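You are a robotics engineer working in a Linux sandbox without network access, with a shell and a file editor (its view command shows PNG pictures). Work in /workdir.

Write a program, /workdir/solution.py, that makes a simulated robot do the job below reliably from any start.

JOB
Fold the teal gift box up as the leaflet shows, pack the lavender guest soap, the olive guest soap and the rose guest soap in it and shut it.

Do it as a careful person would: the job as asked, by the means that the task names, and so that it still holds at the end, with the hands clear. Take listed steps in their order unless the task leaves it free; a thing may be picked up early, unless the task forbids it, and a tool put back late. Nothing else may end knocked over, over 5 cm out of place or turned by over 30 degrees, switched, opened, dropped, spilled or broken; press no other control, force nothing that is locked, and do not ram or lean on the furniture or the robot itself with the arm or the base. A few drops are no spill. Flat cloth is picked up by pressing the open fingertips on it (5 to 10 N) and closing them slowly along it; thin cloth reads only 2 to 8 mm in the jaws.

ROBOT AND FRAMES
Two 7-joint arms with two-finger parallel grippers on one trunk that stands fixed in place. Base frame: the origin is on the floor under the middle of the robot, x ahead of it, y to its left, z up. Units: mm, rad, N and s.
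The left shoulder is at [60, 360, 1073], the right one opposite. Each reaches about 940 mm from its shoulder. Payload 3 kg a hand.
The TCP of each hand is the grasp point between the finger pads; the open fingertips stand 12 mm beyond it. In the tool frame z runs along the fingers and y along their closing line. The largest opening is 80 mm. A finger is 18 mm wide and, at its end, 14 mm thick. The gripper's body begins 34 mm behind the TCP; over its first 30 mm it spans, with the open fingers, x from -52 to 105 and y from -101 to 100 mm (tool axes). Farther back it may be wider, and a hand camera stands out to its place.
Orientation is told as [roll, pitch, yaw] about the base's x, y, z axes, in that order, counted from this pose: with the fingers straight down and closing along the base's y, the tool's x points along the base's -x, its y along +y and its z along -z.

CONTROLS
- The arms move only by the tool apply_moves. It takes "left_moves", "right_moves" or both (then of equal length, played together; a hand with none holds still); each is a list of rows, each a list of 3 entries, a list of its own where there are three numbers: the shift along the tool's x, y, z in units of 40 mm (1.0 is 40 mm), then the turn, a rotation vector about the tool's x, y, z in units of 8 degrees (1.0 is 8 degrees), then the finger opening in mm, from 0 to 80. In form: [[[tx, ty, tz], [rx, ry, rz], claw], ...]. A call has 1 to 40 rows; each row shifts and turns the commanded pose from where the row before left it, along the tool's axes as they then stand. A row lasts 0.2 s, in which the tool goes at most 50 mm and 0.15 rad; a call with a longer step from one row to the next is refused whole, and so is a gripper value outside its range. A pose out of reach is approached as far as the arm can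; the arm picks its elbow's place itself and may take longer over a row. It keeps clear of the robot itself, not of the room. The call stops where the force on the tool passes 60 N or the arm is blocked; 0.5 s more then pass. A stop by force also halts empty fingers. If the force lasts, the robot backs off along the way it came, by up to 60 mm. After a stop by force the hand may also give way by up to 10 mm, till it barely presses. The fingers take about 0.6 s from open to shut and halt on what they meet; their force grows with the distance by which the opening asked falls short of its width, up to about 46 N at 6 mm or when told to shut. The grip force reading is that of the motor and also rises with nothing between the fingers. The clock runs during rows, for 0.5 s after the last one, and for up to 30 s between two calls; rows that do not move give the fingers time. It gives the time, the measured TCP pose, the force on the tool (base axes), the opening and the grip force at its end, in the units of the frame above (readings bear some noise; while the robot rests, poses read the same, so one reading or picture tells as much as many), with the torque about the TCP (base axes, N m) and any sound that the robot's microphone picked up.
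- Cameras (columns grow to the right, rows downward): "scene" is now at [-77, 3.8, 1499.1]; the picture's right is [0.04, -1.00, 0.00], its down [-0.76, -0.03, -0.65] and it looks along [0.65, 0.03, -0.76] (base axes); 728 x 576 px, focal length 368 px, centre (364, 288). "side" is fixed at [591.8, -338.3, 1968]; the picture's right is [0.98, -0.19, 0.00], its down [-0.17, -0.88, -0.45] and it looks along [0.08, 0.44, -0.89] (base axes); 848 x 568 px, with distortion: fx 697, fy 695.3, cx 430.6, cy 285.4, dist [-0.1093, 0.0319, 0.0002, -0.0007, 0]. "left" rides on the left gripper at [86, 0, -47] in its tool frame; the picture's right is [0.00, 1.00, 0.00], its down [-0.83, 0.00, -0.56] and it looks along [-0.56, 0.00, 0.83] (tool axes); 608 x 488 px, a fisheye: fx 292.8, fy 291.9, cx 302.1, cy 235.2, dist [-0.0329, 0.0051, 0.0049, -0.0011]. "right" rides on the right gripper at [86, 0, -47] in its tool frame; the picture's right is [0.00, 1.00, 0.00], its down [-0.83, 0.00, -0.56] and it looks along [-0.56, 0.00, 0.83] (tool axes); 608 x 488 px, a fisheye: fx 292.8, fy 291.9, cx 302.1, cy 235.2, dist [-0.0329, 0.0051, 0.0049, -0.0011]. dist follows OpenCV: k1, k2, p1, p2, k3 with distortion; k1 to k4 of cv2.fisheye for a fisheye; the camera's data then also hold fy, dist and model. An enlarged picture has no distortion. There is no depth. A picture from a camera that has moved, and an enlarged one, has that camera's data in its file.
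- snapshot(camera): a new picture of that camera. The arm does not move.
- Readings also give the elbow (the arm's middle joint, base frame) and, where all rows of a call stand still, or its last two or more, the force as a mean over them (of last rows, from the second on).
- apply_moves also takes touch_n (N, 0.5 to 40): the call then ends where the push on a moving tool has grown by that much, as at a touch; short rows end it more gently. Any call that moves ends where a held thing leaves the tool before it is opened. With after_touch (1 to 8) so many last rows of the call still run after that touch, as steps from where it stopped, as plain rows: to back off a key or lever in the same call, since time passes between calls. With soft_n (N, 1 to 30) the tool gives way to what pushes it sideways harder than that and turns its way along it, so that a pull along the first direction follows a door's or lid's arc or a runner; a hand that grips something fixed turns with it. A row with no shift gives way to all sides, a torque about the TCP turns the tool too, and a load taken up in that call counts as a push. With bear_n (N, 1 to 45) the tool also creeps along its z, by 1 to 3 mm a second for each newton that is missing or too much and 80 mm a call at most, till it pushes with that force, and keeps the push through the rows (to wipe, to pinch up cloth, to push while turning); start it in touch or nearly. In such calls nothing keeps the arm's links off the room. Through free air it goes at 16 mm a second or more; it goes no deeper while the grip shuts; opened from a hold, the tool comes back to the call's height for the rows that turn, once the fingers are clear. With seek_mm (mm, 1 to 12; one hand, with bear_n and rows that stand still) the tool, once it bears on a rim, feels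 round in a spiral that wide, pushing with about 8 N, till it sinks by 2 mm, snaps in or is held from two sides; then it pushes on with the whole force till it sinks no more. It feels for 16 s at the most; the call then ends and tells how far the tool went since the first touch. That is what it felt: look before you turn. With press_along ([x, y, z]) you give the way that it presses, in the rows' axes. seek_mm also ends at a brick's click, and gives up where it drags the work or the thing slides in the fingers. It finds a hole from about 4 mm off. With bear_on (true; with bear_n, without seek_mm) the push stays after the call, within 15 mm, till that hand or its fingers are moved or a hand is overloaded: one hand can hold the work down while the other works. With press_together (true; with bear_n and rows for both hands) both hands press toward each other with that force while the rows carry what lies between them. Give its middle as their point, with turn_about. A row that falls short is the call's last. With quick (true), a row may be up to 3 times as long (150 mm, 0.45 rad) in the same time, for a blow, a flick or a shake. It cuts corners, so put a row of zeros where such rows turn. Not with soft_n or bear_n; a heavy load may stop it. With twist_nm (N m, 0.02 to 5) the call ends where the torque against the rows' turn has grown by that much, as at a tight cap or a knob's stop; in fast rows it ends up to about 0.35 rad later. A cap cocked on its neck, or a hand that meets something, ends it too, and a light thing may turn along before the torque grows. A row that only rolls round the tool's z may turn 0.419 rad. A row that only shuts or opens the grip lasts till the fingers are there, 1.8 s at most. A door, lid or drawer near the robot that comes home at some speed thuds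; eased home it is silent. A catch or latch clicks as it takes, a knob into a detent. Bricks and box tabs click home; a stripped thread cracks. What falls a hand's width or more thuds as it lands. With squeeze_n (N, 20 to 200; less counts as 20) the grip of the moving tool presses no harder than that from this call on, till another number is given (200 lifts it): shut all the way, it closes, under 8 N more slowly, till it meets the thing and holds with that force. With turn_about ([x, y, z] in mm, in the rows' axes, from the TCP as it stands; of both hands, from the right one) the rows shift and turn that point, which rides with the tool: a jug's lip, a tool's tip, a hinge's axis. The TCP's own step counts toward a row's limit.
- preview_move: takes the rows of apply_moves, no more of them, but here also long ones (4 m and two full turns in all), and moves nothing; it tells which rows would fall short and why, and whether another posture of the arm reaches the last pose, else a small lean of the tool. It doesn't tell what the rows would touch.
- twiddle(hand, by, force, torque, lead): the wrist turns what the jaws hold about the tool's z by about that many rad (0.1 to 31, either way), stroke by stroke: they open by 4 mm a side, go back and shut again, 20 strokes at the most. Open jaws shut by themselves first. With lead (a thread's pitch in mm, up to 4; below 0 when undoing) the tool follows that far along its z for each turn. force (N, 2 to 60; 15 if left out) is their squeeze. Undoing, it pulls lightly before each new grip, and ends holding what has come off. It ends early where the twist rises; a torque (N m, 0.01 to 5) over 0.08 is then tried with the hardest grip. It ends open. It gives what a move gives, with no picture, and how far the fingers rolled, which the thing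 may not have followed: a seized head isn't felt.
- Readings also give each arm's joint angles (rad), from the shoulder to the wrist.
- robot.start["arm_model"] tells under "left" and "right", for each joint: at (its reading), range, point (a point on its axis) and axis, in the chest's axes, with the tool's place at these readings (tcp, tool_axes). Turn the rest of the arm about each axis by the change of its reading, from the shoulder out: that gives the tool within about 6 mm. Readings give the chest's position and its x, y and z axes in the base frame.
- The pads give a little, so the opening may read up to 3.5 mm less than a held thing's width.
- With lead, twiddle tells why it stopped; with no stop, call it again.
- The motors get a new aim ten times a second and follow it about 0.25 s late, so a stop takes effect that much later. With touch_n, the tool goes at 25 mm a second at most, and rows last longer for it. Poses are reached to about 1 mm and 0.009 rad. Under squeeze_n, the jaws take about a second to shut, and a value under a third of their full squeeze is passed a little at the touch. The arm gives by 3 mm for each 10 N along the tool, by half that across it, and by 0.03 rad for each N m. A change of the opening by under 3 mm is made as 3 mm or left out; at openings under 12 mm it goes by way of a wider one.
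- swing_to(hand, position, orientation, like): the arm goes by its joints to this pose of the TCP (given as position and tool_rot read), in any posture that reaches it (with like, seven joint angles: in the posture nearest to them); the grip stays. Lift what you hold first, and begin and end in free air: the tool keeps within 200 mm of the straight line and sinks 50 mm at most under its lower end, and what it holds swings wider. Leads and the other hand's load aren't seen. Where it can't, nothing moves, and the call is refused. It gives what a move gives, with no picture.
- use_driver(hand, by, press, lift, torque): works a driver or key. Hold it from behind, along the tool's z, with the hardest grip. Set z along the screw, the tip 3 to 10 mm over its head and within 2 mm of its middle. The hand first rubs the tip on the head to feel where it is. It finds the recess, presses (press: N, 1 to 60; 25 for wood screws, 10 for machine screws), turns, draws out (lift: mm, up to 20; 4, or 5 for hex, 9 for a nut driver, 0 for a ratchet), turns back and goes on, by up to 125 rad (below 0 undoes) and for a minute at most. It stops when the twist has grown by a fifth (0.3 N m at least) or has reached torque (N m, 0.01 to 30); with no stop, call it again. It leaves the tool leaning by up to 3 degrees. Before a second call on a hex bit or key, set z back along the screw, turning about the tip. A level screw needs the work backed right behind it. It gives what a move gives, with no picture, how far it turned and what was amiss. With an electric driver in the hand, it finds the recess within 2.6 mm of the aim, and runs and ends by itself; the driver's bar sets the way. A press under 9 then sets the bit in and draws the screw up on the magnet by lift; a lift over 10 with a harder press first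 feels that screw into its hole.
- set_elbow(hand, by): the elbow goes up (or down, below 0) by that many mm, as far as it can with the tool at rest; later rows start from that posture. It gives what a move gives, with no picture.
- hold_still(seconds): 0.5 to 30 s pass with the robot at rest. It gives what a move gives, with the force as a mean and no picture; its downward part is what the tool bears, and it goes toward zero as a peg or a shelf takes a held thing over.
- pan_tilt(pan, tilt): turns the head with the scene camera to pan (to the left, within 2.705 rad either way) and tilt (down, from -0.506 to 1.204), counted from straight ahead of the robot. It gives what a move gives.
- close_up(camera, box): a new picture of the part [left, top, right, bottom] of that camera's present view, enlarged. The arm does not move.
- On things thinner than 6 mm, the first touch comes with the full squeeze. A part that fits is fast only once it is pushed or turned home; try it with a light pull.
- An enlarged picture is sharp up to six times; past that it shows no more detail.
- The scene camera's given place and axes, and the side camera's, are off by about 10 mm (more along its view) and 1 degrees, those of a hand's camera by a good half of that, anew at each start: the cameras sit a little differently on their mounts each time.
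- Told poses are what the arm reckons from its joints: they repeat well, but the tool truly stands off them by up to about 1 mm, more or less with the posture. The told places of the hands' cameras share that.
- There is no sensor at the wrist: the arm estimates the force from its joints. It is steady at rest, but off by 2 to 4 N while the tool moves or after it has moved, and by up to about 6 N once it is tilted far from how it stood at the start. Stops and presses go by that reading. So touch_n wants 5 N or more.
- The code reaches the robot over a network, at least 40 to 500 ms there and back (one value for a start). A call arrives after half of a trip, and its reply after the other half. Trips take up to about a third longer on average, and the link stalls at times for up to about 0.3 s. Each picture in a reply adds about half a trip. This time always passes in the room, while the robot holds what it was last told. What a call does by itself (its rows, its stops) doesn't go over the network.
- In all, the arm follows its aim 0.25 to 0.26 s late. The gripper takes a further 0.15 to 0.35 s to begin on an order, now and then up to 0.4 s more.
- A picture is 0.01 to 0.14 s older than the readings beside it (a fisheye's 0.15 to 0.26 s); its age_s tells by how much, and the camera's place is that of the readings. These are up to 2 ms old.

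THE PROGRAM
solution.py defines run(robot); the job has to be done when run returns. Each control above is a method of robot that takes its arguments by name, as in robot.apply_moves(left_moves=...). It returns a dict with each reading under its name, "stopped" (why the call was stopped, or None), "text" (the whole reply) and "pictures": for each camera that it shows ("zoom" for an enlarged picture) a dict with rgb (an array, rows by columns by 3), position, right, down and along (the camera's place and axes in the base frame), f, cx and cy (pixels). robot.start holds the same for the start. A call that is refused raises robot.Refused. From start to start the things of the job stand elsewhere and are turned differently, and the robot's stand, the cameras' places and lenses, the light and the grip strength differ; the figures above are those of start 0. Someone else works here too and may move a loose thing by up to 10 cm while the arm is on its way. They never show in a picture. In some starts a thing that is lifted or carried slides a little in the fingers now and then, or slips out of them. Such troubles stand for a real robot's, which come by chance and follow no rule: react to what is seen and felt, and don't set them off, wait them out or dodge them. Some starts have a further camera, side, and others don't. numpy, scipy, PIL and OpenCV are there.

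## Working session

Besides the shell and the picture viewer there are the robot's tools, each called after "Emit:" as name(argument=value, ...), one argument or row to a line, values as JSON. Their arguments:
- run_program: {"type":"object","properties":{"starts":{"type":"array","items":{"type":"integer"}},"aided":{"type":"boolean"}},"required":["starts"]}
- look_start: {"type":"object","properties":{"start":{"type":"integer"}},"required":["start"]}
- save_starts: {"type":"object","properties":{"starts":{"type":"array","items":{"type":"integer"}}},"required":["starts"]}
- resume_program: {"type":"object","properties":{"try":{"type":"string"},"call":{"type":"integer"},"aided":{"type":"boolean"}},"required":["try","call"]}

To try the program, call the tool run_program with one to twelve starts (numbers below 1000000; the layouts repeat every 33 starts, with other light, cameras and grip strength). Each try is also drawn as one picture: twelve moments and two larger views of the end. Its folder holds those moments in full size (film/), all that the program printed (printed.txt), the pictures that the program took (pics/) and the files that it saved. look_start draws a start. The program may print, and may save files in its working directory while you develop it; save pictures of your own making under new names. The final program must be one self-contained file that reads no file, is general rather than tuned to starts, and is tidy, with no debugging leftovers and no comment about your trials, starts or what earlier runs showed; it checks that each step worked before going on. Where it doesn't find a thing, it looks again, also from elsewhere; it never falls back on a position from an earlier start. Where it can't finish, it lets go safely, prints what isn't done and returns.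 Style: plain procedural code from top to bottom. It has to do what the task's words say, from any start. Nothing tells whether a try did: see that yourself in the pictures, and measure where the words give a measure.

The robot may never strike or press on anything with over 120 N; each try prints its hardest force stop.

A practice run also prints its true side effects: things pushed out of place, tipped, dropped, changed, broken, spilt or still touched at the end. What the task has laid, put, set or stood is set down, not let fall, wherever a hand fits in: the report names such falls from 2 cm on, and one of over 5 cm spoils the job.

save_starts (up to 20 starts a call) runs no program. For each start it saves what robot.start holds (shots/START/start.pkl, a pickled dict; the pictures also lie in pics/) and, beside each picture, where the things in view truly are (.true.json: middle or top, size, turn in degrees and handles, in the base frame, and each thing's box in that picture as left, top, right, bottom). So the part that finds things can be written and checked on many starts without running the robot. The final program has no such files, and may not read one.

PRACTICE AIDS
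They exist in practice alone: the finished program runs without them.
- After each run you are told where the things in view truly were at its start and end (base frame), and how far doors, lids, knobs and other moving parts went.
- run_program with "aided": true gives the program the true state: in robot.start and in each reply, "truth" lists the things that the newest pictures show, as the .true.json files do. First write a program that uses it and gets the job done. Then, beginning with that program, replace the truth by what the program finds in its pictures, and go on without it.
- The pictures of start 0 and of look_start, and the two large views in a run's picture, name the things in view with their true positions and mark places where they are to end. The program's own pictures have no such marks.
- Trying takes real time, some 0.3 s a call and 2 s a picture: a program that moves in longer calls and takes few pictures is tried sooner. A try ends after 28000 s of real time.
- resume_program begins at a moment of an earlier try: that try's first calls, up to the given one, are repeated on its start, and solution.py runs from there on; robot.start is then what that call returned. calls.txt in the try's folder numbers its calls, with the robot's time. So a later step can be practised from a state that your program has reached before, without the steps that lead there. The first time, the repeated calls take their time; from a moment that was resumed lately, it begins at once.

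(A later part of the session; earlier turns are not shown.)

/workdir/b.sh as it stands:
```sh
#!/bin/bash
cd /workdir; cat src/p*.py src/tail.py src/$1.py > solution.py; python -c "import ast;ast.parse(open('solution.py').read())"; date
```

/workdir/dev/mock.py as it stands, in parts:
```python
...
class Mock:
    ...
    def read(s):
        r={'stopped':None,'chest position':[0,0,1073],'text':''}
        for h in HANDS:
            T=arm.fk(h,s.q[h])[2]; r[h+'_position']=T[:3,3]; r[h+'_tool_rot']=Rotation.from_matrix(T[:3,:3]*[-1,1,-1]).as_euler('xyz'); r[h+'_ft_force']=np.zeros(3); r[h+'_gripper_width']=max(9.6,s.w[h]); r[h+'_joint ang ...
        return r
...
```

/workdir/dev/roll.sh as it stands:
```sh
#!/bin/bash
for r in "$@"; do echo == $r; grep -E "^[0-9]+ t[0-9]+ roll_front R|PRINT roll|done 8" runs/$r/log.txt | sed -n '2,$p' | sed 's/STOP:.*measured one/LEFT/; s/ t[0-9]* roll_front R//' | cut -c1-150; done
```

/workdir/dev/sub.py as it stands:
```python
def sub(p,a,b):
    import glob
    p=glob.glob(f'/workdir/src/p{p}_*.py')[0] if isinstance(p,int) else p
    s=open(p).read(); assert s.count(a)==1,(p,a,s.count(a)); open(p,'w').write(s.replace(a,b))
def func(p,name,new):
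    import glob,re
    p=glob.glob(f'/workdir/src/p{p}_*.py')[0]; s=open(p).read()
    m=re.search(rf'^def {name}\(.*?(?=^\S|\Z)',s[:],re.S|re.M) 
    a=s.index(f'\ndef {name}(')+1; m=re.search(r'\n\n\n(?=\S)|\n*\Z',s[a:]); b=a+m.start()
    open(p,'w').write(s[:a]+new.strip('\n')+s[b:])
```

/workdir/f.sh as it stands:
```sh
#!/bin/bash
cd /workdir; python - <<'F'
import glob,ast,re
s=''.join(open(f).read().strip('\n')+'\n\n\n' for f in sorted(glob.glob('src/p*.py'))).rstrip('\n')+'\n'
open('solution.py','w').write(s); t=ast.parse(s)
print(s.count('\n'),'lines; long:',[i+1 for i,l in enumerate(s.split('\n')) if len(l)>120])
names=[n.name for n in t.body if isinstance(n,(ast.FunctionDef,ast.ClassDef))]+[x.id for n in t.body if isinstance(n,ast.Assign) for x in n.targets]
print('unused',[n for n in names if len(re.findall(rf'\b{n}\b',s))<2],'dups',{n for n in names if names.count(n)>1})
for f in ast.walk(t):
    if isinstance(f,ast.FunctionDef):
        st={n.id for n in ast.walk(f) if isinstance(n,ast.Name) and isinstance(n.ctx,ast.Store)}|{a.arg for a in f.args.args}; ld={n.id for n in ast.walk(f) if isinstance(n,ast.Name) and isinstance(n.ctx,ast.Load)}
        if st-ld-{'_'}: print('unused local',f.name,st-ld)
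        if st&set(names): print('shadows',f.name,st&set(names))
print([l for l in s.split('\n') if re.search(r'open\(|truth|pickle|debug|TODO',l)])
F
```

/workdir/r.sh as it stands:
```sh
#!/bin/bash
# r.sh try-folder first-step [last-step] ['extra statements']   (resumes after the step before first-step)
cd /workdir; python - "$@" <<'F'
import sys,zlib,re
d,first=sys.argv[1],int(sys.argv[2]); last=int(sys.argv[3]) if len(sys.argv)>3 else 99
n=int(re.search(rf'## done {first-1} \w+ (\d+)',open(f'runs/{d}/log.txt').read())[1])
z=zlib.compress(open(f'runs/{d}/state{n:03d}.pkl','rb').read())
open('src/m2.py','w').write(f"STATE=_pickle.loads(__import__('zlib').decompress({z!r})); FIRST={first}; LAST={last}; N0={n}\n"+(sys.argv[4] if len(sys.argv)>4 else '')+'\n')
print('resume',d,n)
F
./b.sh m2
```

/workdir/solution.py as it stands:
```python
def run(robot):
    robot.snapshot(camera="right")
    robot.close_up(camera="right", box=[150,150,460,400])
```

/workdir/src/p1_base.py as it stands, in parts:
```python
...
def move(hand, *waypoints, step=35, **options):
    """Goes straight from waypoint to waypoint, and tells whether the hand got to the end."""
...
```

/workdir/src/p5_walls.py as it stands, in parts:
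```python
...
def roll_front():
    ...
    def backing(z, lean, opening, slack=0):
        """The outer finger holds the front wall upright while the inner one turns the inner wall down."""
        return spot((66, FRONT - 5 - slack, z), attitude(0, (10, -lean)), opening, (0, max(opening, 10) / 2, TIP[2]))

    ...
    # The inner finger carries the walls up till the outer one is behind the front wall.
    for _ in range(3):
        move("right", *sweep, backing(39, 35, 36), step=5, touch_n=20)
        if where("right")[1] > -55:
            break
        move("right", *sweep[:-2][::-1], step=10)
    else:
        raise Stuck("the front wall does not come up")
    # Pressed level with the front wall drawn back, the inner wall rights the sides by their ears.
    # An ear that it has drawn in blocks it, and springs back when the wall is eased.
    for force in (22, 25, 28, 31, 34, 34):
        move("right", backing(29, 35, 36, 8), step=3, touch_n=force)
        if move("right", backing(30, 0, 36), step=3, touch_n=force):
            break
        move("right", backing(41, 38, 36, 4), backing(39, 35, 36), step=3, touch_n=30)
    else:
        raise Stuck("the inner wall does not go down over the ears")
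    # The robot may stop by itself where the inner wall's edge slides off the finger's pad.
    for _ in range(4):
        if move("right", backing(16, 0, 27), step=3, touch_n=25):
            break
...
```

```bash
cd /workdir && dev/roll.sh 107_start1033 107_start31 107_start1052 107_start1054 105_start1051 | grep -v " g9\.\| g2[67]\.\| g4[34]\."
```

```text
== 107_start1033
286 [ 65.9 -48.2  50.5] F [-1 -4  3] g35.5 LS=75 RS=75 RFE=122 FW=96 WT=56 IW=8
287 [ 65.9 -51.9  45.4] F [ 0  3 15] g36.7 LS=83 RS=83 RFE=117 FW=90 WT=73 IW=11
288 [ 64.9 -51.6  48.8] F [-1 -3  5] g35.5 touch LS=87 RS=87 RFE=97 WT=75
289 [ 65.8 -50.1  47.8] F [-1 -6  2] g35.3 RFE=95 WT=67 IW=12
290 [ 65.7 -54.5  41.5] F [-2  3 11] g36.3 RFE=89 FW=85 WT=81 IW=18
291 [ 66.5 -44.9  30.1] F [-2 -1  5] g35.5 LS=90 RS=90 RFE=93 FW=91 WT=94 IW=35
297 [ 66.5 -57.4  16.5] F [ 1 -1  4] g8.9 WT=69 IW=112 box=(490,229,748,-80,5)
## done 8 roll_front 314 t623
== 107_start31
205 [ 66.4 -48.4  49.9] F [ 0 -4  5] g36.5 LS=76 RS=76 RFE=121 FW=96 IW=9
206 [ 66.5 -52.8  45.4] F [ 1  2 14] g38.0 LS=82 RS=82 RFE=115 FW=89 WT=70 IW=12
207 [ 64.8 -51.3  48.8] F [-1 -3  6] g36.2 touch LS=86 RS=86 RFE=98 FW=91 WT=73 IW=13
208 [ 66.7 -49.4  48.3] F [-2 -6  5] g36.0 RFE=96 WT=66 IW=12
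209 [ 66.7 -54.2  41.1] F [-1  1 12] g37.7 RFE=90 FW=85 WT=81 IW=17
210 [ 67.7 -45.2  29.6] F [-2 -3  9] g36.0 LS=90 RS=90 FW=91 WT=99 IW=30
215 [ 64.8 -49.1  18.2] F [-1 -7 12] g25.2 WT=96 IW=60 box=(534,173,746,-81,0)
216 [ 66.3 -57.3  19.1] F [ 0 -2  8] g15.1 FW=89 WT=78 IW=90 box=(530,170,746,-81,0)
## done 8 roll_front 234 t472
== 107_start1052
318 [ 65.9 -48.5  50.4] F [-2 -3  2] g36.2 LS=77 RS=76 RFE=117 FW=92 WT=63 IW=6
319 [ 65.8 -51.8  45. ] F [-1  2 11] g37.2 LS=84 RS=84 RFE=112 FW=86 WT=78 IW=9
320 [ 65.7 -48.4  46.7] F [-2 -1  3] g36.0 touch LS=89 RS=88 RFE=96 FW=91 WT=84 IW=8
321 [ 66.3 -48.4  49.2] F [-2 -2  3] g36.4 LS=86 RS=86 RFE=94 WT=70 IW=6
322 [ 66.  -52.9  42.4] F [-1  4  6] g37.1 LS=88 RS=88 RFE=89 FW=83 WT=86 IW=10
323 [ 65.1 -43.9  33.4] F [-1 -3  6] g36.0 LS=90 RS=90 FW=90 WT=98 IW=26
325 [ 65.5 -48.1  20.2] F [ 1 -1  6] g25.8 IW=54
## done 8 roll_front 346 t817
== 107_start1054
194 [ 65.5 -47.5  50.4] F [-1 -3  4] g35.6 LS=77 RS=77 RFE=114 FW=88 WT=68 IW=10
195 [ 65.5 -55.2  40.4] F [-1 -1  7] g36.0 LS=90 RS=90 RFE=89 FW=76 WT=94 IW=12
196 [ 66.2 -44.   28.8] F [-1 -1  4] g35.8 FW=87 WT=84 IW=51
## done 8 roll_front 217 t508
== 105_start1051
218 [ 65.9 -47.4  49.9] F [ 1 -3  1] g35.5 LS=77 RS=77 RFE=118 FW=93 WT=62 IW=8
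219 [ 65.9 -53.7  44.8] F [ 0  1 11] g36.3 LS=85 RS=84 RFE=108 FW=84 WT=79 IW=11
220 [ 65.5 -50.9  45.8] F [ 1 -1  5] g35.7 touch LS=89 RS=89 RFE=94 FW=87 WT=88 IW=9
221 [ 65.7 -48.4  48.4] F [ 0 -1  3] g35.7 LS=86 RS=86 RFE=96 FW=89 WT=72
222 [ 65.7 -52.6  43.3] F [-2  8  7] g36.6 RFE=89 FW=83 WT=82 IW=14
223 [ 66.1 -44.7  32.5] F [ 0 -3  7] g35.4 LS=90 RS=90 FW=90 WT=98 IW=28
## done 8 roll_front 246 t500
```

```bash
cd /workdir && python - <<'F'
exec(open('dev/sub.py').read())
sub(5,'''    # Pressed level with the front wall drawn back, the inner wall rights the sides by their ears.
    # An ear that it has drawn in blocks it, and springs back when the wall is eased.
    for force in (22, 25, 28, 31, 34, 34):
        move("right", backing(29, 35, 36, 8), step=3, touch_n=force)
''','''    # Pressed level with the front wall drawn back, the inner wall rights the sides by their ears.
    # It goes down only with the front wall upright and no ear drawn in; an ear springs back when the wall is eased.
    for force, slack in ((22, 8), (25, 8), (28, -2), (31, 8), (31, -2), (34, 8), (34, -2)):
        move("right", backing(29, 35, 36, slack), step=3, touch_n=force)
''')
F
./r.sh 107_start1049 8 8
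```

```text
resume 107_start1049 178
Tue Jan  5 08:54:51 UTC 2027
```

Emit:
resume_program(
  try="107_start1049",
  call=178,
  aided=true,
)

```text
start 1049: the program ran to its end; ended at 463 s after 48 calls; force stops 0; side effects: none; picture: runs/109_start1049/film.png
truly, at the start (base frame, mm): teal gift box middle [621.0, 178.0, 736.0], turned -81.0 degrees; lavender guest soap middle [809.0, -26.0, 755.0], turned 136.0 degrees; teal gift box inside top [623.0, 178.0, 737.0], turned -81.0 degrees; olive guest soap middle [756.0, -75.0, 755.0], turned 133.0 degrees; rose guest soap middle [703.0, -124.0, 755.0], turned 130.0 degrees; soap drying board middle [756.0, -75.0, 739.0], turned 133.0 degrees; teal gift box right front ear middle [555.0, 44.0, 736.0], turned to -0.0 degrees (shut 90.0, open 0.0); hand towel middle [675.0, -394.0, 1167.0], its own corners [[555.0, -411.0, 1039.0], [793.0, -392.0, 1041.0], [789.0, -369.0, 1049.0], [557.0, -400.0, 1050.0]], 6% lying open; teal gift box left side middle [601.0, 297.0, 736.0], turned to 0.0 degrees (shut 90.0, open 0.0); teal gift box right side middle [641.0, 59.0, 736.0], turned to 0.0 degrees (shut 90.0, open 0.0); teal gift box left back ear middle [685.0, 311.0, 736.0], turned to 0.0 degrees (shut 90.0, open 0.0); teal gift box left front ear middle [515.0, 282.0, 736.0], turned to -0.0 degrees (shut 90.0, open 0.0); teal gift box back wall middle [706.0, 192.0, 736.0], turned to -0.0 degrees (shut 90.0, open 0.0); teal gift box front wall middle [536.0, 164.0, 736.0], turned to -0.0 degrees (shut 90.0, open 0.0); teal gift box wall top middle [509.0, 159.0, 736.0], turned to -0.0 degrees (shut 90.0, open 0.0); teal gift box left lid wing middle [770.0, 314.0, 736.0], turned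 to 0.0 degrees (shut 90.0, open 0.0)
truly, at the end (base frame, mm): teal gift box middle [561.0, 169.0, 736.0], turned -80.0 degrees; lavender guest soap middle [809.0, -26.0, 755.0], turned 136.0 degrees; teal gift box inside top [563.0, 169.0, 737.0], turned -80.0 degrees; olive guest soap middle [756.0, -75.0, 755.0], turned 133.0 degrees; rose guest soap middle [703.0, -124.0, 755.0], turned 130.0 degrees; hand towel middle [675.0, -394.0, 1167.0], its own corners [[555.0, -411.0, 1039.0], [793.0, -392.0, 1041.0], [789.0, -369.0, 1049.0], [557.0, -400.0, 1050.0]], 6% lying open; teal gift box left side middle [545.0, 264.0, 760.0], turned to 89.2 degrees (shut 90.0, open 0.0); teal gift box left front ear middle [492.0, 226.0, 760.0], turned to 89.6 degrees (shut 90.0, open 0.0); teal gift box wall top middle [504.0, 159.0, 784.0], turned to 89.2 degrees (shut 90.0, open 0.0)
truly, parts that move: teal gift box right front ear turns from 90 (shut) to 0 (open) degrees: -0 at the start, -0 to 129.9 on the way, 89.6 at the end; teal gift box left side turns from 90 (shut) to 0 (open) degrees: 0 at the start, 0 to 134 on the way, 89.2 at the end; teal gift box right side turns from 90 (shut) to 0 (open) degrees: 0 at the start, 0 to 132.8 on the way, 89.2 at the end; teal gift box left back ear turns from 90 (shut) to 0 (open) degrees: 0 at the start, 0 to 149 on the way, 86.9 at the end; teal gift box left front ear turns from 90 (shut) to 0 (open) degrees: -0 at the start, -0 to 128.3 on the way, 89.6 at the end; teal gift box back wall turns from 90 (shut) to 0 (open) degrees: -0 at the start, -0.6 to -0 on the way, -0.2 at the end; teal gift box front wall turns from 90 (shut) to 0 (open) degrees: -0 at the start, -0 to 90.5 on the way, 89.4 at the end; teal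 gift box wall top turns from 90 (shut) to 0 (open) degrees: -0 at the start, -0.7 to 97.9 on the way, 89.2 at the end
The box is folded, packed and shut.
```

```bash
cd /workdir && dev/roll.sh 109_start1049
```

```text
== 109_start1049
195 [  65.1 -156.5   49. ] F [-1 -5  5] g44.0 WT=63 IW=12
196 [ 65.3 -50.1  52.6] F [ 2 -6  9] g36.8 RS=75 RFE=107 FW=78 WT=75 IW=8
197 [ 65.4 -55.8  43. ] F [ 0 -3  9] g36.0 LS=89 RS=88 RFE=97 FW=68 WT=96 IW=9
198 [ 65.6 -47.6  46.5] F [ 0 -2  4] g35.8 touch RS=90 RFE=89 FW=80 WT=92 IW=12
199 [ 65.2 -49.9  50.9] F [ 1 -6  9] g36.2 LS=84 RS=84 RFE=92 WT=77 IW=9
200 [ 65.4 -55.5  41.7] F [-2  2  9] g36.5 LS=90 RS=90 RFE=88 FW=70 WT=94 IW=13
201 [ 65.6 -49.1  44.9] F [ 1 -1  4] g35.8 touch FW=79 WT=92 IW=14
202 [ 65.4 -50.5  50.4] F [-1 -5  7] g36.2 LS=84 RS=84 RFE=91 WT=76 IW=12
203 [ 65.5 -47.6  39.7] F [ 0 -3  5] g36.0 LS=90 RS=90 RFE=89 FW=81 WT=90 IW=16
204 [ 65.4 -45.1  32.4] F [-3 -3  9] g35.5 FW=88 WT=98 IW=34
205 [ 65.5 -48.4  17.3] F [1 1 6] g27.5 FW=90 IW=59
208 [ 65.6 -49.5  13.1] F [-2  0  4] g27.5 IW=60
209 [ 66.1 -59.   14.1] F [-1 -1  0] g9.2 RS=88 WT=71 IW=109 box=(562,169,742,-80,6)
210 [ 65.8 -57.9  15. ] F [-1 -1  0] g9.2 LS=88 box=(562,169,737,-80,0)
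216 [ 66.6 -57.6  12.7] F [1 1 0] g9.5 HEARD click, click WT=85 IW=95
## done 8 roll_front 226 t463
```

```bash
cd /workdir && python - <<'F'
exec(open('dev/sub.py').read())
sub(5,'((22, 8), (25, 8), (28, -2), (31, 8), (31, -2), (34, 8), (34, -2))','((22, 8), (25, 8), (28, -3), (31, 8), (31, -5), (34, 8), (34, -5))')
F
./f.sh && cp solution.py final_110.py && rm -rf src_bak_110 && cp -r src src_bak_110
```

```text
1632 lines; long: []
unused ['run'] dups set()
[]
```

Emit:
run_program(
  starts=[1000,1001,1002,1003,1004,1005,1006,1007,1008,1009,1010],
)

```text
start 1000: the program ran to its end; ended at 1039 s after 526 calls; force stops 0; side effects: none; picture: runs/110_start1000/film.png
truly, at the start (base frame, mm): teal gift box middle [583.0, 199.0, 743.0], turned -34.0 degrees; lavender guest soap middle [587.0, -118.0, 762.0], turned 143.0 degrees; teal gift box inside top [584.0, 200.0, 744.0], turned -34.0 degrees; olive guest soap middle [540.0, -173.0, 762.0], turned 140.0 degrees; rose guest soap middle [493.0, -228.0, 762.0], turned 137.0 degrees; hand towel middle [604.0, -461.0, 1174.0], its own corners [[485.0, -479.0, 1046.0], [723.0, -458.0, 1048.0], [718.0, -436.0, 1056.0], [487.0, -468.0, 1057.0]], 6% lying open; soap drying board middle [540.0, -173.0, 746.0], turned 140.0 degrees; teal gift box back wall middle [630.0, 270.0, 743.0], turned to -0.0 degrees (shut 90.0, open 0.0); teal gift box left side middle [482.0, 265.0, 743.0], turned to 0.0 degrees (shut 90.0, open 0.0); teal gift box front wall middle [536.0, 127.0, 743.0], turned to -0.0 degrees (shut 90.0, open 0.0); teal gift box wall top middle [521.0, 104.0, 743.0], turned to -0.0 degrees (shut 90.0, open 0.0); teal gift box left back ear middle [530.0, 336.0, 743.0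], turned to 0.0 degrees (shut 90.0, open 0.0); teal gift box left front ear middle [434.0, 192.0, 743.0], turned to -0.0 degrees (shut 90.0, open 0.0); teal gift box right side middle [684.0, 132.0, 743.0], turned to 0.0 degrees (shut 90.0, open 0.0); teal gift box inner wall middle [506.0, 82.0, 743.0], turned to -0.0 degrees (shut 90.0, open 0.0); teal gift box lid middle [675.0, 337.0, 743.0], turned to -0.0 degrees (shut 90.0, open 0.0)
truly, at the end (base frame, mm): teal gift box middle [541.0, 123.0, 743.0], turned 8.0 degrees; lavender guest soap middle [578.0, 136.0, 755.0], turned 98.0 degrees; teal gift box inside top [541.0, 124.0, 744.0], turned 8.0 degrees; olive guest soap middle [534.0, 131.0, 755.0], turned 98.0 degrees; rose guest soap middle [492.0, 125.0, 755.0], turned 98.0 degrees; hand towel middle [604.0, -461.0, 1174.0], its own corners [[485.0, -479.0, 1046.0], [723.0, -458.0, 1048.0], [718.0, -436.0, 1056.0], [487.0, -468.0, 1057.0]], 6% lying open; soap drying board middle [540.0, -173.0, 746.0], turned 140.0 degrees; teal gift box left back ear middle [464.0, 171.0, 767.0], turned to 89.4 degrees (shut 90.0, open 0.0); small yellow t-shirt middle [655.0, 628.0, 771.0], its own corners (two of the hem, then the upper outer ends) [[603.0, 605.0, 743.0], [608.0, 669.0, 742.0], [625.0, 720.0, 742.0], [701.0, 615.0, 742.0]], the middle of its top edge [637.0, 677.0, 774.0], 21% lying open
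truly, parts that move: teal gift box back wall turns from 90 (shut) to 0 (open) degrees: -0 at the start, -0.7 to 90.5 on the way, 87.6 at the end; teal gift box left side turns from 90 (shut) to 0 (open) degrees: 0 at the start, 0 to 135.1 on the way, 89.8 at the end; teal gift box front wall turns from 90 (shut) to 0 (open) degrees: -0 at the start, -0 to 93.7 on the way, 89.4 at the end; teal gift box wall top turns from 90 (shut) to 0 (open) degrees: -0 at the start, -0 to 98 on the way, 92.7 at the end; teal gift box left back ear turns from 90 (shut) to 0 (open) degrees: 0 at the start, -1.7 to 149.7 on the way, 89.4 at the end; teal gift box left front ear turns from 90 (shut) to 0 (open) degrees: -0 at the start, -1.7 to 127.3 on the way, 89.6 at the end; teal gift box right side turns from 90 (shut) to 0 (open) degrees: 0 at the start, 0 to 134 on the way, 89.8 at the end; teal gift box inner wall turns from 90 (shut) to 0 (open) degrees: -0 at the start, -0 to 104.1 on the way, 86.5 at the end
The box is folded, packed and shut.

start 1001: the program ran to its end; ended at 1250 s after 578 calls; force stops 0; side effects: none; picture: runs/110_start1001/film.png
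truly, at the start (base frame, mm): teal gift box middle [645.0, 329.0, 739.0], turned 47.0 degrees; lavender guest soap middle [659.0, -68.0, 758.0], turned -55.0 degrees; teal gift box inside top [643.0, 330.0, 741.0], turned 47.0 degrees; olive guest soap middle [720.0, -30.0, 758.0], turned -58.0 degrees; rose guest soap middle [781.0, 9.0, 758.0], turned -61.0 degrees; teal gift box left back ear middle [500.0, 298.0, 739.0], turned to 0.0 degrees (shut 90.0, open 0.0); teal gift box left lid wing middle [446.0, 363.0, 739.0], turned to 0.0 degrees (shut 90.0, open 0.0); teal gift box left side middle [563.0, 240.0, 739.0], turned to 0.0 degrees (shut 90.0, open 0.0); soap drying board middle [720.0, -30.0, 743.0], turned -58.0 degrees; teal gift box back wall middle [582.0, 387.0, 739.0], turned to -0.0 degrees (shut 90.0, open 0.0); teal gift box lid middle [522.0, 441.0, 739.0], turned to -0.0 degrees (shut 90.0, open 0.0); teal gift box left front ear middle [627.0, 181.0, 739.0], turned to -0.0 degrees (shut 90.0, open 0.0); teal gift box lid flap middle [467.0, 493.0, 739.0], turned to 0.0 degrees (shut 90.0, open 0.0); hand towel middle [687.0, -355.0, 1171.0], its own corners [[568.0, -373.0, 1043.0], [805.0, -351.0, 1044.0], [800.0, -328.0, 1053.0], [569.0, -362.0, 1054.0]], 6% lying open; teal gift box front wall middle [708.0, 270.0, 739.0], turned to -0.0 degrees (shut 90.0, open 0.0); teal gift box right lid wing middle [595.0, 524.0, 739.0], turned to 0.0 degrees (shut 90.0, open 0.0)
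truly, at the end (base frame, mm): teal gift box middle [563.0, 143.0, 739.0], turned 4.0 degrees; lavender guest soap middle [604.0, 151.0, 751.0], turned -87.0 degrees; teal gift box inside top [563.0, 144.0, 741.0], turned 4.0 degrees; olive guest soap middle [561.0, 149.0, 751.0], turned -87.0 degrees; rose guest soap middle [519.0, 147.0, 751.0], turned 93.0 degrees; hand towel middle [687.0, -355.0, 1171.0], its own corners [[568.0, -373.0, 1043.0], [805.0, -351.0, 1044.0], [800.0, -328.0, 1053.0], [569.0, -362.0, 1054.0]], 6% lying open; teal gift box left back ear middle [490.0, 196.0, 764.0], turned to 89.4 degrees (shut 90.0, open 0.0)
truly, parts that move: teal gift box left back ear turns from 90 (shut) to 0 (open) degrees: 0 at the start, 0 to 147.7 on the way, 89.4 at the end; teal gift box left lid wing turns from 90 (shut) to 0 (open) degrees: 0 at the start, 0 to 159.6 on the way, 92.5 at the end; teal gift box left side turns from 90 (shut) to 0 (open) degrees: 0 at the start, 0 to 132.8 on the way, 89.7 at the end; teal gift box back wall turns from 90 (shut) to 0 (open) degrees: -0 at the start, -0.6 to 90.5 on the way, 87.5 at the end; teal gift box lid turns from 90 (shut) to 0 (open) degrees: -0 at the start, -0.4 to 95 on the way, 95 at the end; teal gift box left front ear turns from 90 (shut) to 0 (open) degrees: -0 at the start, -0 to 129.1 on the way, 89.6 at the end; teal gift box lid flap turns from 90 (shut) to 0 (open) degrees: 0 at the start, 0 to 112 on the way, 84.7 at the end; teal gift box front wall turns from 90 (shut) to 0 (open) degrees: -0 at the start, -0.1 to 90.5 on the way, 89.4 at the end
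The box is folded, packed and shut.

start 1002: the program ran to its end; ended at 1259 s after 558 calls; force stops 0; side effects: none; picture: runs/110_start1002/film.png
truly, at the start (base frame, mm): teal gift box middle [657.0, 175.0, 745.0], turned 16.0 degrees; lavender guest soap middle [870.0, -111.0, 764.0], turned 108.0 degrees; teal gift box inside top [656.0, 176.0, 747.0], turned 16.0 degrees; olive guest soap middle [801.0, -130.0, 764.0], turned 105.0 degrees; rose guest soap middle [731.0, -148.0, 764.0], turned 102.0 degrees; teal gift box left side middle [540.0, 142.0, 745.0], turned to 0.0 degrees (shut 90.0, open 0.0); teal gift box back wall middle [634.0, 257.0, 745.0], turned to -0.0 degrees (shut 90.0, open 0.0); hand towel middle [653.0, -415.0, 1177.0], its own corners [[532.0, -415.0, 1049.0], [770.0, -429.0, 1051.0], [768.0, -405.0, 1059.0], [535.0, -404.0, 1060.0]], 6% lying open; teal gift box left back ear middle [518.0, 224.0, 745.0], turned to 0.0 degrees (shut 90.0, open 0.0); teal gift box front wall middle [680.0, 92.0, 745.0], turned to -0.0 degrees (shut 90.0, open 0.0); teal gift box left front ear middle [564.0, 58.0, 745.0], turned to -0.0 degrees (shut 90.0, open 0.0); teal gift box wall top middle [687.0, 65.0, 745.0], turned to -0.0 degrees (shut 90.0, open 0.0); teal gift box lid middle [612.0, 335.0, 745.0], turned to -0.0 degrees (shut 90.0, open 0.0); teal gift box left lid wing middle [506.0, 308.0, 745.0], turned to 0.0 degrees (shut 90.0, open 0.0); teal gift box inner wall middle [694.0, 40.0, 745.0], turned to -0.0 degrees (shut 90.0, open 0.0); teal gift box right side middle [773.0, 207.0, 745.0], turned to 0.0 degrees (shut 90.0, open 0.0)
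truly, at the end (base frame, mm): teal gift box middle [611.0, 55.0, 745.0], turned -1.0 degrees; lavender guest soap middle [652.0, 61.0, 757.0], turned -92.0 degrees; teal gift box inside top [611.0, 57.0, 747.0], turned -1.0 degrees; olive guest soap middle [610.0, 61.0, 757.0], turned 89.0 degrees; rose guest soap middle [569.0, 64.0, 757.0], turned 88.0 degrees; hand towel middle [653.0, -415.0, 1177.0], its own corners [[532.0, -415.0, 1049.0], [770.0, -429.0, 1051.0], [768.0, -405.0, 1059.0], [535.0, -404.0, 1060.0]], 6% lying open
truly, parts that move: teal gift box left side turns from 90 (shut) to 0 (open) degrees: 0 at the start, 0 to 134 on the way, 89.8 at the end; teal gift box back wall turns from 90 (shut) to 0 (open) degrees: -0 at the start, -0.6 to 90.5 on the way, 87.6 at the end; teal gift box left back ear turns from 90 (shut) to 0 (open) degrees: 0 at the start, 0 to 149.1 on the way, 89.5 at the end; teal gift box front wall turns from 90 (shut) to 0 (open) degrees: -0 at the start, -0 to 90.5 on the way, 89.4 at the end; teal gift box left front ear turns from 90 (shut) to 0 (open) degrees: -0 at the start, -0 to 126.8 on the way, 89.6 at the end; teal gift box wall top turns from 90 (shut) to 0 (open) degrees: -0 at the start, -1.3 to 97.9 on the way, 91.7 at the end; teal gift box lid turns from 90 (shut) to 0 (open) degrees: -0 at the start, -0.4 to 95.7 on the way, 95.7 at the end; teal gift box left lid wing turns from 90 (shut) to 0 (open) degrees: 0 at the start, -0.1 to 160.6 on the way, 93.5 at the end
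The box is folded, packed and shut.

start 1003: the program ran to its end; ended at 1106 s after 548 calls; force stops 0; side effects: none; picture: runs/110_start1003/film.png
truly, at the start (base frame, mm): teal gift box middle [626.0, 175.0, 743.0], turned -83.0 degrees; lavender guest soap middle [749.0, -143.0, 762.0], turned -19.0 degrees; teal gift box inside top [628.0, 175.0, 744.0], turned -83.0 degrees; olive guest soap middle [776.0, -76.0, 762.0], turned -22.0 degrees; rose guest soap middle [803.0, -10.0, 762.0], turned -25.0 degrees; hand towel middle [724.0, -410.0, 1174.0], its own corners [[604.0, -426.0, 1046.0], [842.0, -407.0, 1048.0], [837.0, -385.0, 1056.0], [606.0, -415.0, 1057.0]], 6% lying open; teal gift box left front ear middle [525.0, 285.0, 743.0], turned to -0.0 degrees (shut 90.0, open 0.0); teal gift box inner wall middle [487.0, 159.0, 743.0], turned to -0.0 degrees (shut 90.0, open 0.0); teal gift box wall top middle [514.0, 162.0, 743.0], turned to -0.0 degrees (shut 90.0, open 0.0); teal gift box front wall middle [541.0, 165.0, 743.0], turned to -0.0 degrees (shut 90.0, open 0.0); teal gift box left side middle [612.0, 295.0, 743.0], turned to 0.0 degrees (shut 90.0, open 0.0); teal gift box left back ear middle [697.0, 305.0, 743.0], turned to 0.0 degrees (shut 90.0, open 0.0); teal gift box right front ear middle [554.0, 45.0, 743.0], turned to -0.0 degrees (shut 90.0, open 0.0); teal gift box back wall middle [711.0, 185.0, 743.0], turned to -0.0 degrees (shut 90.0, open 0.0); teal gift box right side middle [640.0, 55.0, 743.0], turned to 0.0 degrees (shut 90.0, open 0.0); soap drying board middle [776.0, -76.0, 746.0], turned -22.0 degrees
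truly, at the end (base frame, mm): teal gift box middle [598.0, 97.0, 743.0], turned 4.0 degrees; lavender guest soap middle [639.0, 108.0, 755.0], turned -87.0 degrees; teal gift box inside top [598.0, 99.0, 744.0], turned 4.0 degrees; olive guest soap middle [595.0, 109.0, 755.0], turned -88.0 degrees; rose guest soap middle [557.0, 105.0, 755.0], turned -88.0 degrees; hand towel middle [724.0, -410.0, 1174.0], its own corners [[604.0, -426.0, 1046.0], [842.0, -407.0, 1048.0], [837.0, -385.0, 1056.0], [606.0, -415.0, 1057.0]], 6% lying open
truly, parts that move: teal gift box left front ear turns from 90 (shut) to 0 (open) degrees: -0 at the start, -0 to 128.6 on the way, 89.6 at the end; teal gift box inner wall turns from 90 (shut) to 0 (open) degrees: -0 at the start, -1.5 to 112.5 on the way, 87.9 at the end; teal gift box wall top turns from 90 (shut) to 0 (open) degrees: -0 at the start, -1.4 to 98.4 on the way, 91.3 at the end; teal gift box front wall turns from 90 (shut) to 0 (open) degrees: -0 at the start, -0 to 90.6 on the way, 89.4 at the end; teal gift box left side turns from 90 (shut) to 0 (open) degrees: 0 at the start, 0 to 133.2 on the way, 89.8 at the end; teal gift box left back ear turns from 90 (shut) to 0 (open) degrees: 0 at the start, 0 to 149.4 on the way, 89.4 at the end; teal gift box right front ear turns from 90 (shut) to 0 (open) degrees: -0 at the start, -0 to 132.5 on the way, 89.6 at the end; teal gift box back wall turns from 90 (shut) to 0 (open) degrees: -0 at the start, -0.5 to 90.5 on the way, 87.6 at the end
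The box is folded, packed and shut.

start 1004: the program ran to its end; ended at 1200 s after 512 calls; force stops 0; side effects: none; picture: runs/110_start1004/film.png
truly, at the start (base frame, mm): teal gift box middle [600.0, -25.0, 742.0], turned -34.0 degrees; lavender guest soap middle [562.0, -360.0, 761.0], turned -68.0 degrees; teal gift box inside top [601.0, -23.0, 744.0], turned -34.0 degrees; olive guest soap middle [630.0, -336.0, 761.0], turned -71.0 degrees; rose guest soap middle [698.0, -313.0, 761.0], turned -74.0 degrees; teal gift box left side middle [500.0, 42.0, 742.0], turned to 0.0 degrees (shut 90.0, open 0.0); teal gift box left back ear middle [547.0, 113.0, 742.0], turned to 0.0 degrees (shut 90.0, open 0.0); teal gift box left front ear middle [452.0, -31.0, 742.0], turned to -0.0 degrees (shut 90.0, open 0.0); teal gift box back wall middle [648.0, 47.0, 742.0], turned to -0.0 degrees (shut 90.0, open 0.0); teal gift box left lid wing middle [603.0, 177.0, 742.0], turned to 0.0 degrees (shut 90.0, open 0.0); soap drying board middle [630.0, -336.0, 746.0], turned -71.0 degrees; teal gift box front wall middle [553.0, -96.0, 742.0], turned to -0.0 degrees (shut 90.0, open 0.0); teal gift box wall top middle [538.0, -119.0, 742.0], turned to -0.0 degrees (shut 90.0, open 0.0); teal gift box lid middle [692.0, 114.0, 742.0], turned to -0.0 degrees (shut 90.0, open 0.0); hand towel middle [512.0, -666.0, 1173.0], its own corners [[393.0, -646.0, 1045.0], [626.0, -698.0, 1047.0], [628.0, -675.0, 1055.0], [398.0, -636.0, 1057.0]], 6% lying open; teal gift box inner wall middle [523.0, -141.0, 742.0], turned to -0.0 degrees (shut 90.0, open 0.0)
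truly, at the end (base frame, mm): teal gift box middle [598.0, -55.0, 742.0], turned -6.0 degrees; lavender guest soap middle [641.0, -51.0, 754.0], turned -96.0 degrees; teal gift box inside top [598.0, -53.0, 744.0], turned -6.0 degrees; olive guest soap middle [598.0, -48.0, 754.0], turned -96.0 degrees; rose guest soap middle [556.0, -43.0, 754.0], turned -97.0 degrees; teal gift box left front ear middle [525.0, -107.0, 766.0], turned to 89.6 degrees (shut 90.0, open 0.0); hand towel middle [512.0, -666.0, 1173.0], its own corners [[393.0, -646.0, 1045.0], [626.0, -698.0, 1047.0], [628.0, -675.0, 1055.0], [398.0, -636.0, 1057.0]], 6% lying open; teal gift box wall top middle [592.0, -113.0, 790.0], turned to 92.5 degrees (shut 90.0, open 0.0); teal gift box left side middle [502.0, -46.0, 766.0], turned to 89.7 degrees (shut 90.0, open 0.0); teal gift box left lid wing middle [508.0, -41.0, 769.0], turned to 92.4 degrees (shut 90.0, open 0.0)
truly, parts that move: teal gift box left side turns from 90 (shut) to 0 (open) degrees: 0 at the start, 0 to 133.2 on the way, 89.7 at the end; teal gift box left back ear turns from 90 (shut) to 0 (open) degrees: 0 at the start, 0 to 149.6 on the way, 89.4 at the end; teal gift box left front ear turns from 90 (shut) to 0 (open) degrees: -0 at the start, -0 to 128.9 on the way, 89.6 at the end; teal gift box back wall turns from 90 (shut) to 0 (open) degrees: -0 at the start, -0.5 to 90.5 on the way, 87.6 at the end; teal gift box left lid wing turns from 90 (shut) to 0 (open) degrees: 0 at the start, 0 to 160 on the way, 92.4 at the end; teal gift box front wall turns from 90 (shut) to 0 (open) degrees: -0 at the start, -0 to 93.6 on the way, 89.4 at the end; teal gift box wall top turns from 90 (shut) to 0 (open) degrees: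 -0 at the start, -0 to 98 on the way, 92.5 at the end; teal gift box lid turns from 90 (shut) to 0 (open) degrees: -0 at the start, -0.8 to 95.5 on the way, 95.5 at the end
pack_soap: the fingers did not get the olive soap
The box is folded, packed and shut.

start 1005: the program ran to its end; ended at 1091 s after 514 calls; force stops 0; side effects: none; picture: runs/110_start1005/film.png
truly, at the start (base frame, mm): teal gift box middle [561.0, 67.0, 746.0], turned -127.0 degrees; lavender guest soap middle [519.0, -186.0, 765.0], turned -147.0 degrees; teal gift box inside top [562.0, 66.0, 747.0], turned -127.0 degrees; olive guest soap middle [554.0, -249.0, 765.0], turned -150.0 degrees; rose guest soap middle [590.0, -311.0, 765.0], turned -153.0 degrees; hand towel middle [523.0, -535.0, 1177.0], its own corners [[403.0, -521.0, 1049.0], [638.0, -562.0, 1051.0], [639.0, -539.0, 1059.0], [408.0, -511.0, 1060.0]], 6% lying open; teal gift box left back ear middle [702.0, 111.0, 746.0], turned to 0.0 degrees (shut 90.0, open 0.0); teal gift box left side middle [634.0, 163.0, 746.0], turned to 0.0 degrees (shut 90.0, open 0.0); soap drying board middle [554.0, -249.0, 749.0], turned -150.0 degrees; teal gift box left lid wing middle [762.0, 51.0, 746.0], turned to 0.0 degrees (shut 90.0, open 0.0); teal gift box back wall middle [629.0, 15.0, 746.0], turned to -0.0 degrees (shut 90.0, open 0.0); teal gift box left front ear middle [565.0, 216.0, 746.0], turned to -0.0 degrees (shut 90.0, open 0.0); teal gift box lid middle [693.0, -34.0, 746.0], turned to -0.0 degrees (shut 90.0, open 0.0); teal gift box front wall middle [493.0, 119.0, 746.0], turned to -0.0 degrees (shut 90.0, open 0.0); teal gift box wall top middle [471.0, 136.0, 746.0], turned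 to -0.0 degrees (shut 90.0, open 0.0); teal gift box lid flap middle [753.0, -80.0, 746.0], turned to 0.0 degrees (shut 90.0, open 0.0)
truly, at the end (base frame, mm): teal gift box middle [613.0, 53.0, 746.0], turned -10.0 degrees; lavender guest soap middle [657.0, 50.0, 758.0], turned 79.0 degrees; teal gift box inside top [614.0, 54.0, 747.0], turned -10.0 degrees; olive guest soap middle [615.0, 58.0, 758.0], turned 80.0 degrees; rose guest soap middle [574.0, 66.0, 758.0], turned 80.0 degrees; hand towel middle [523.0, -535.0, 1177.0], its own corners [[403.0, -521.0, 1049.0], [638.0, -562.0, 1051.0], [639.0, -539.0, 1059.0], [408.0, -511.0, 1060.0]], 6% lying open; soap drying board middle [554.0, -249.0, 749.0], turned -150.0 degrees
truly, parts that move: teal gift box left back ear turns from 90 (shut) to 0 (open) degrees: 0 at the start, 0 to 148.7 on the way, 89.4 at the end; teal gift box left side turns from 90 (shut) to 0 (open) degrees: 0 at the start, 0 to 133.6 on the way, 89.8 at the end; teal gift box left lid wing turns from 90 (shut) to 0 (open) degrees: 0 at the start, 0 to 160.4 on the way, 92.9 at the end; teal gift box back wall turns from 90 (shut) to 0 (open) degrees: -0 at the start, -0.6 to 90.5 on the way, 87.6 at the end; teal gift box left front ear turns from 90 (shut) to 0 (open) degrees: -0 at the start, -0 to 129.4 on the way, 89.6 at the end; teal gift box lid turns from 90 (shut) to 0 (open) degrees: -0 at the start, -0.3 to 95.6 on the way, 95.6 at the end; teal gift box front wall turns from 90 (shut) to 0 (open) degrees: -0 at the start, -0 to 90.5 on the way, 89.4 at the end; teal gift box wall top turns from 90 (shut) to 0 (open) degrees: -0 at the start, -0 to 97.6 on the way, 92.2 at the end
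The box is folded, packed and shut.

start 1006: the program ran to its end; ended at 1374 s after 656 calls; force stops 0; side effects: none; picture: runs/110_start1006/film.png
truly, at the start (base frame, mm): teal gift box middle [551.0, 91.0, 745.0], turned 106.0 degrees; lavender guest soap middle [546.0, -268.0, 764.0], turned 70.0 degrees; teal gift box inside top [550.0, 91.0, 746.0], turned 106.0 degrees; olive guest soap middle [480.0, -239.0, 764.0], turned 67.0 degrees; rose guest soap middle [414.0, -211.0, 764.0], turned 64.0 degrees; soap drying board middle [480.0, -239.0, 748.0], turned 67.0 degrees; teal gift box right front ear middle [602.0, 231.0, 745.0], turned to -0.0 degrees (shut 90.0, open 0.0); teal gift box inner wall middle [686.0, 130.0, 745.0], turned to 0.0 degrees (shut 90.0, open 0.0); teal gift box wall top middle [660.0, 122.0, 745.0], turned to 0.0 degrees (shut 90.0, open 0.0); teal gift box front wall middle [634.0, 115.0, 745.0], turned to -0.0 degrees (shut 90.0, open 0.0); teal gift box right side middle [518.0, 207.0, 745.0], turned to 0.0 degrees (shut 90.0, open 0.0); teal gift box left lid wing middle [419.0, -61.0, 745.0], turned to 0.0 degrees (shut 90.0, open 0.0); teal gift box left back ear middle [503.0, -48.0, 745.0], turned to 0.0 degrees (shut 90.0, open 0.0); hand towel middle [443.0, -577.0, 1176.0], its own corners [[324.0, -554.0, 1048.0], [556.0, -613.0, 1050.0], [559.0, -590.0, 1058.0], [330.0, -544.0, 1059.0]], 6% lying open; teal gift box right back ear middle [436.0, 183.0, 745.0], turned to 0.0 degrees (shut 90.0, open 0.0); teal gift box left front ear middle [669.0, 0.0, 745.0], turned to -0.0 degrees (shut 90.0, open 0.0)
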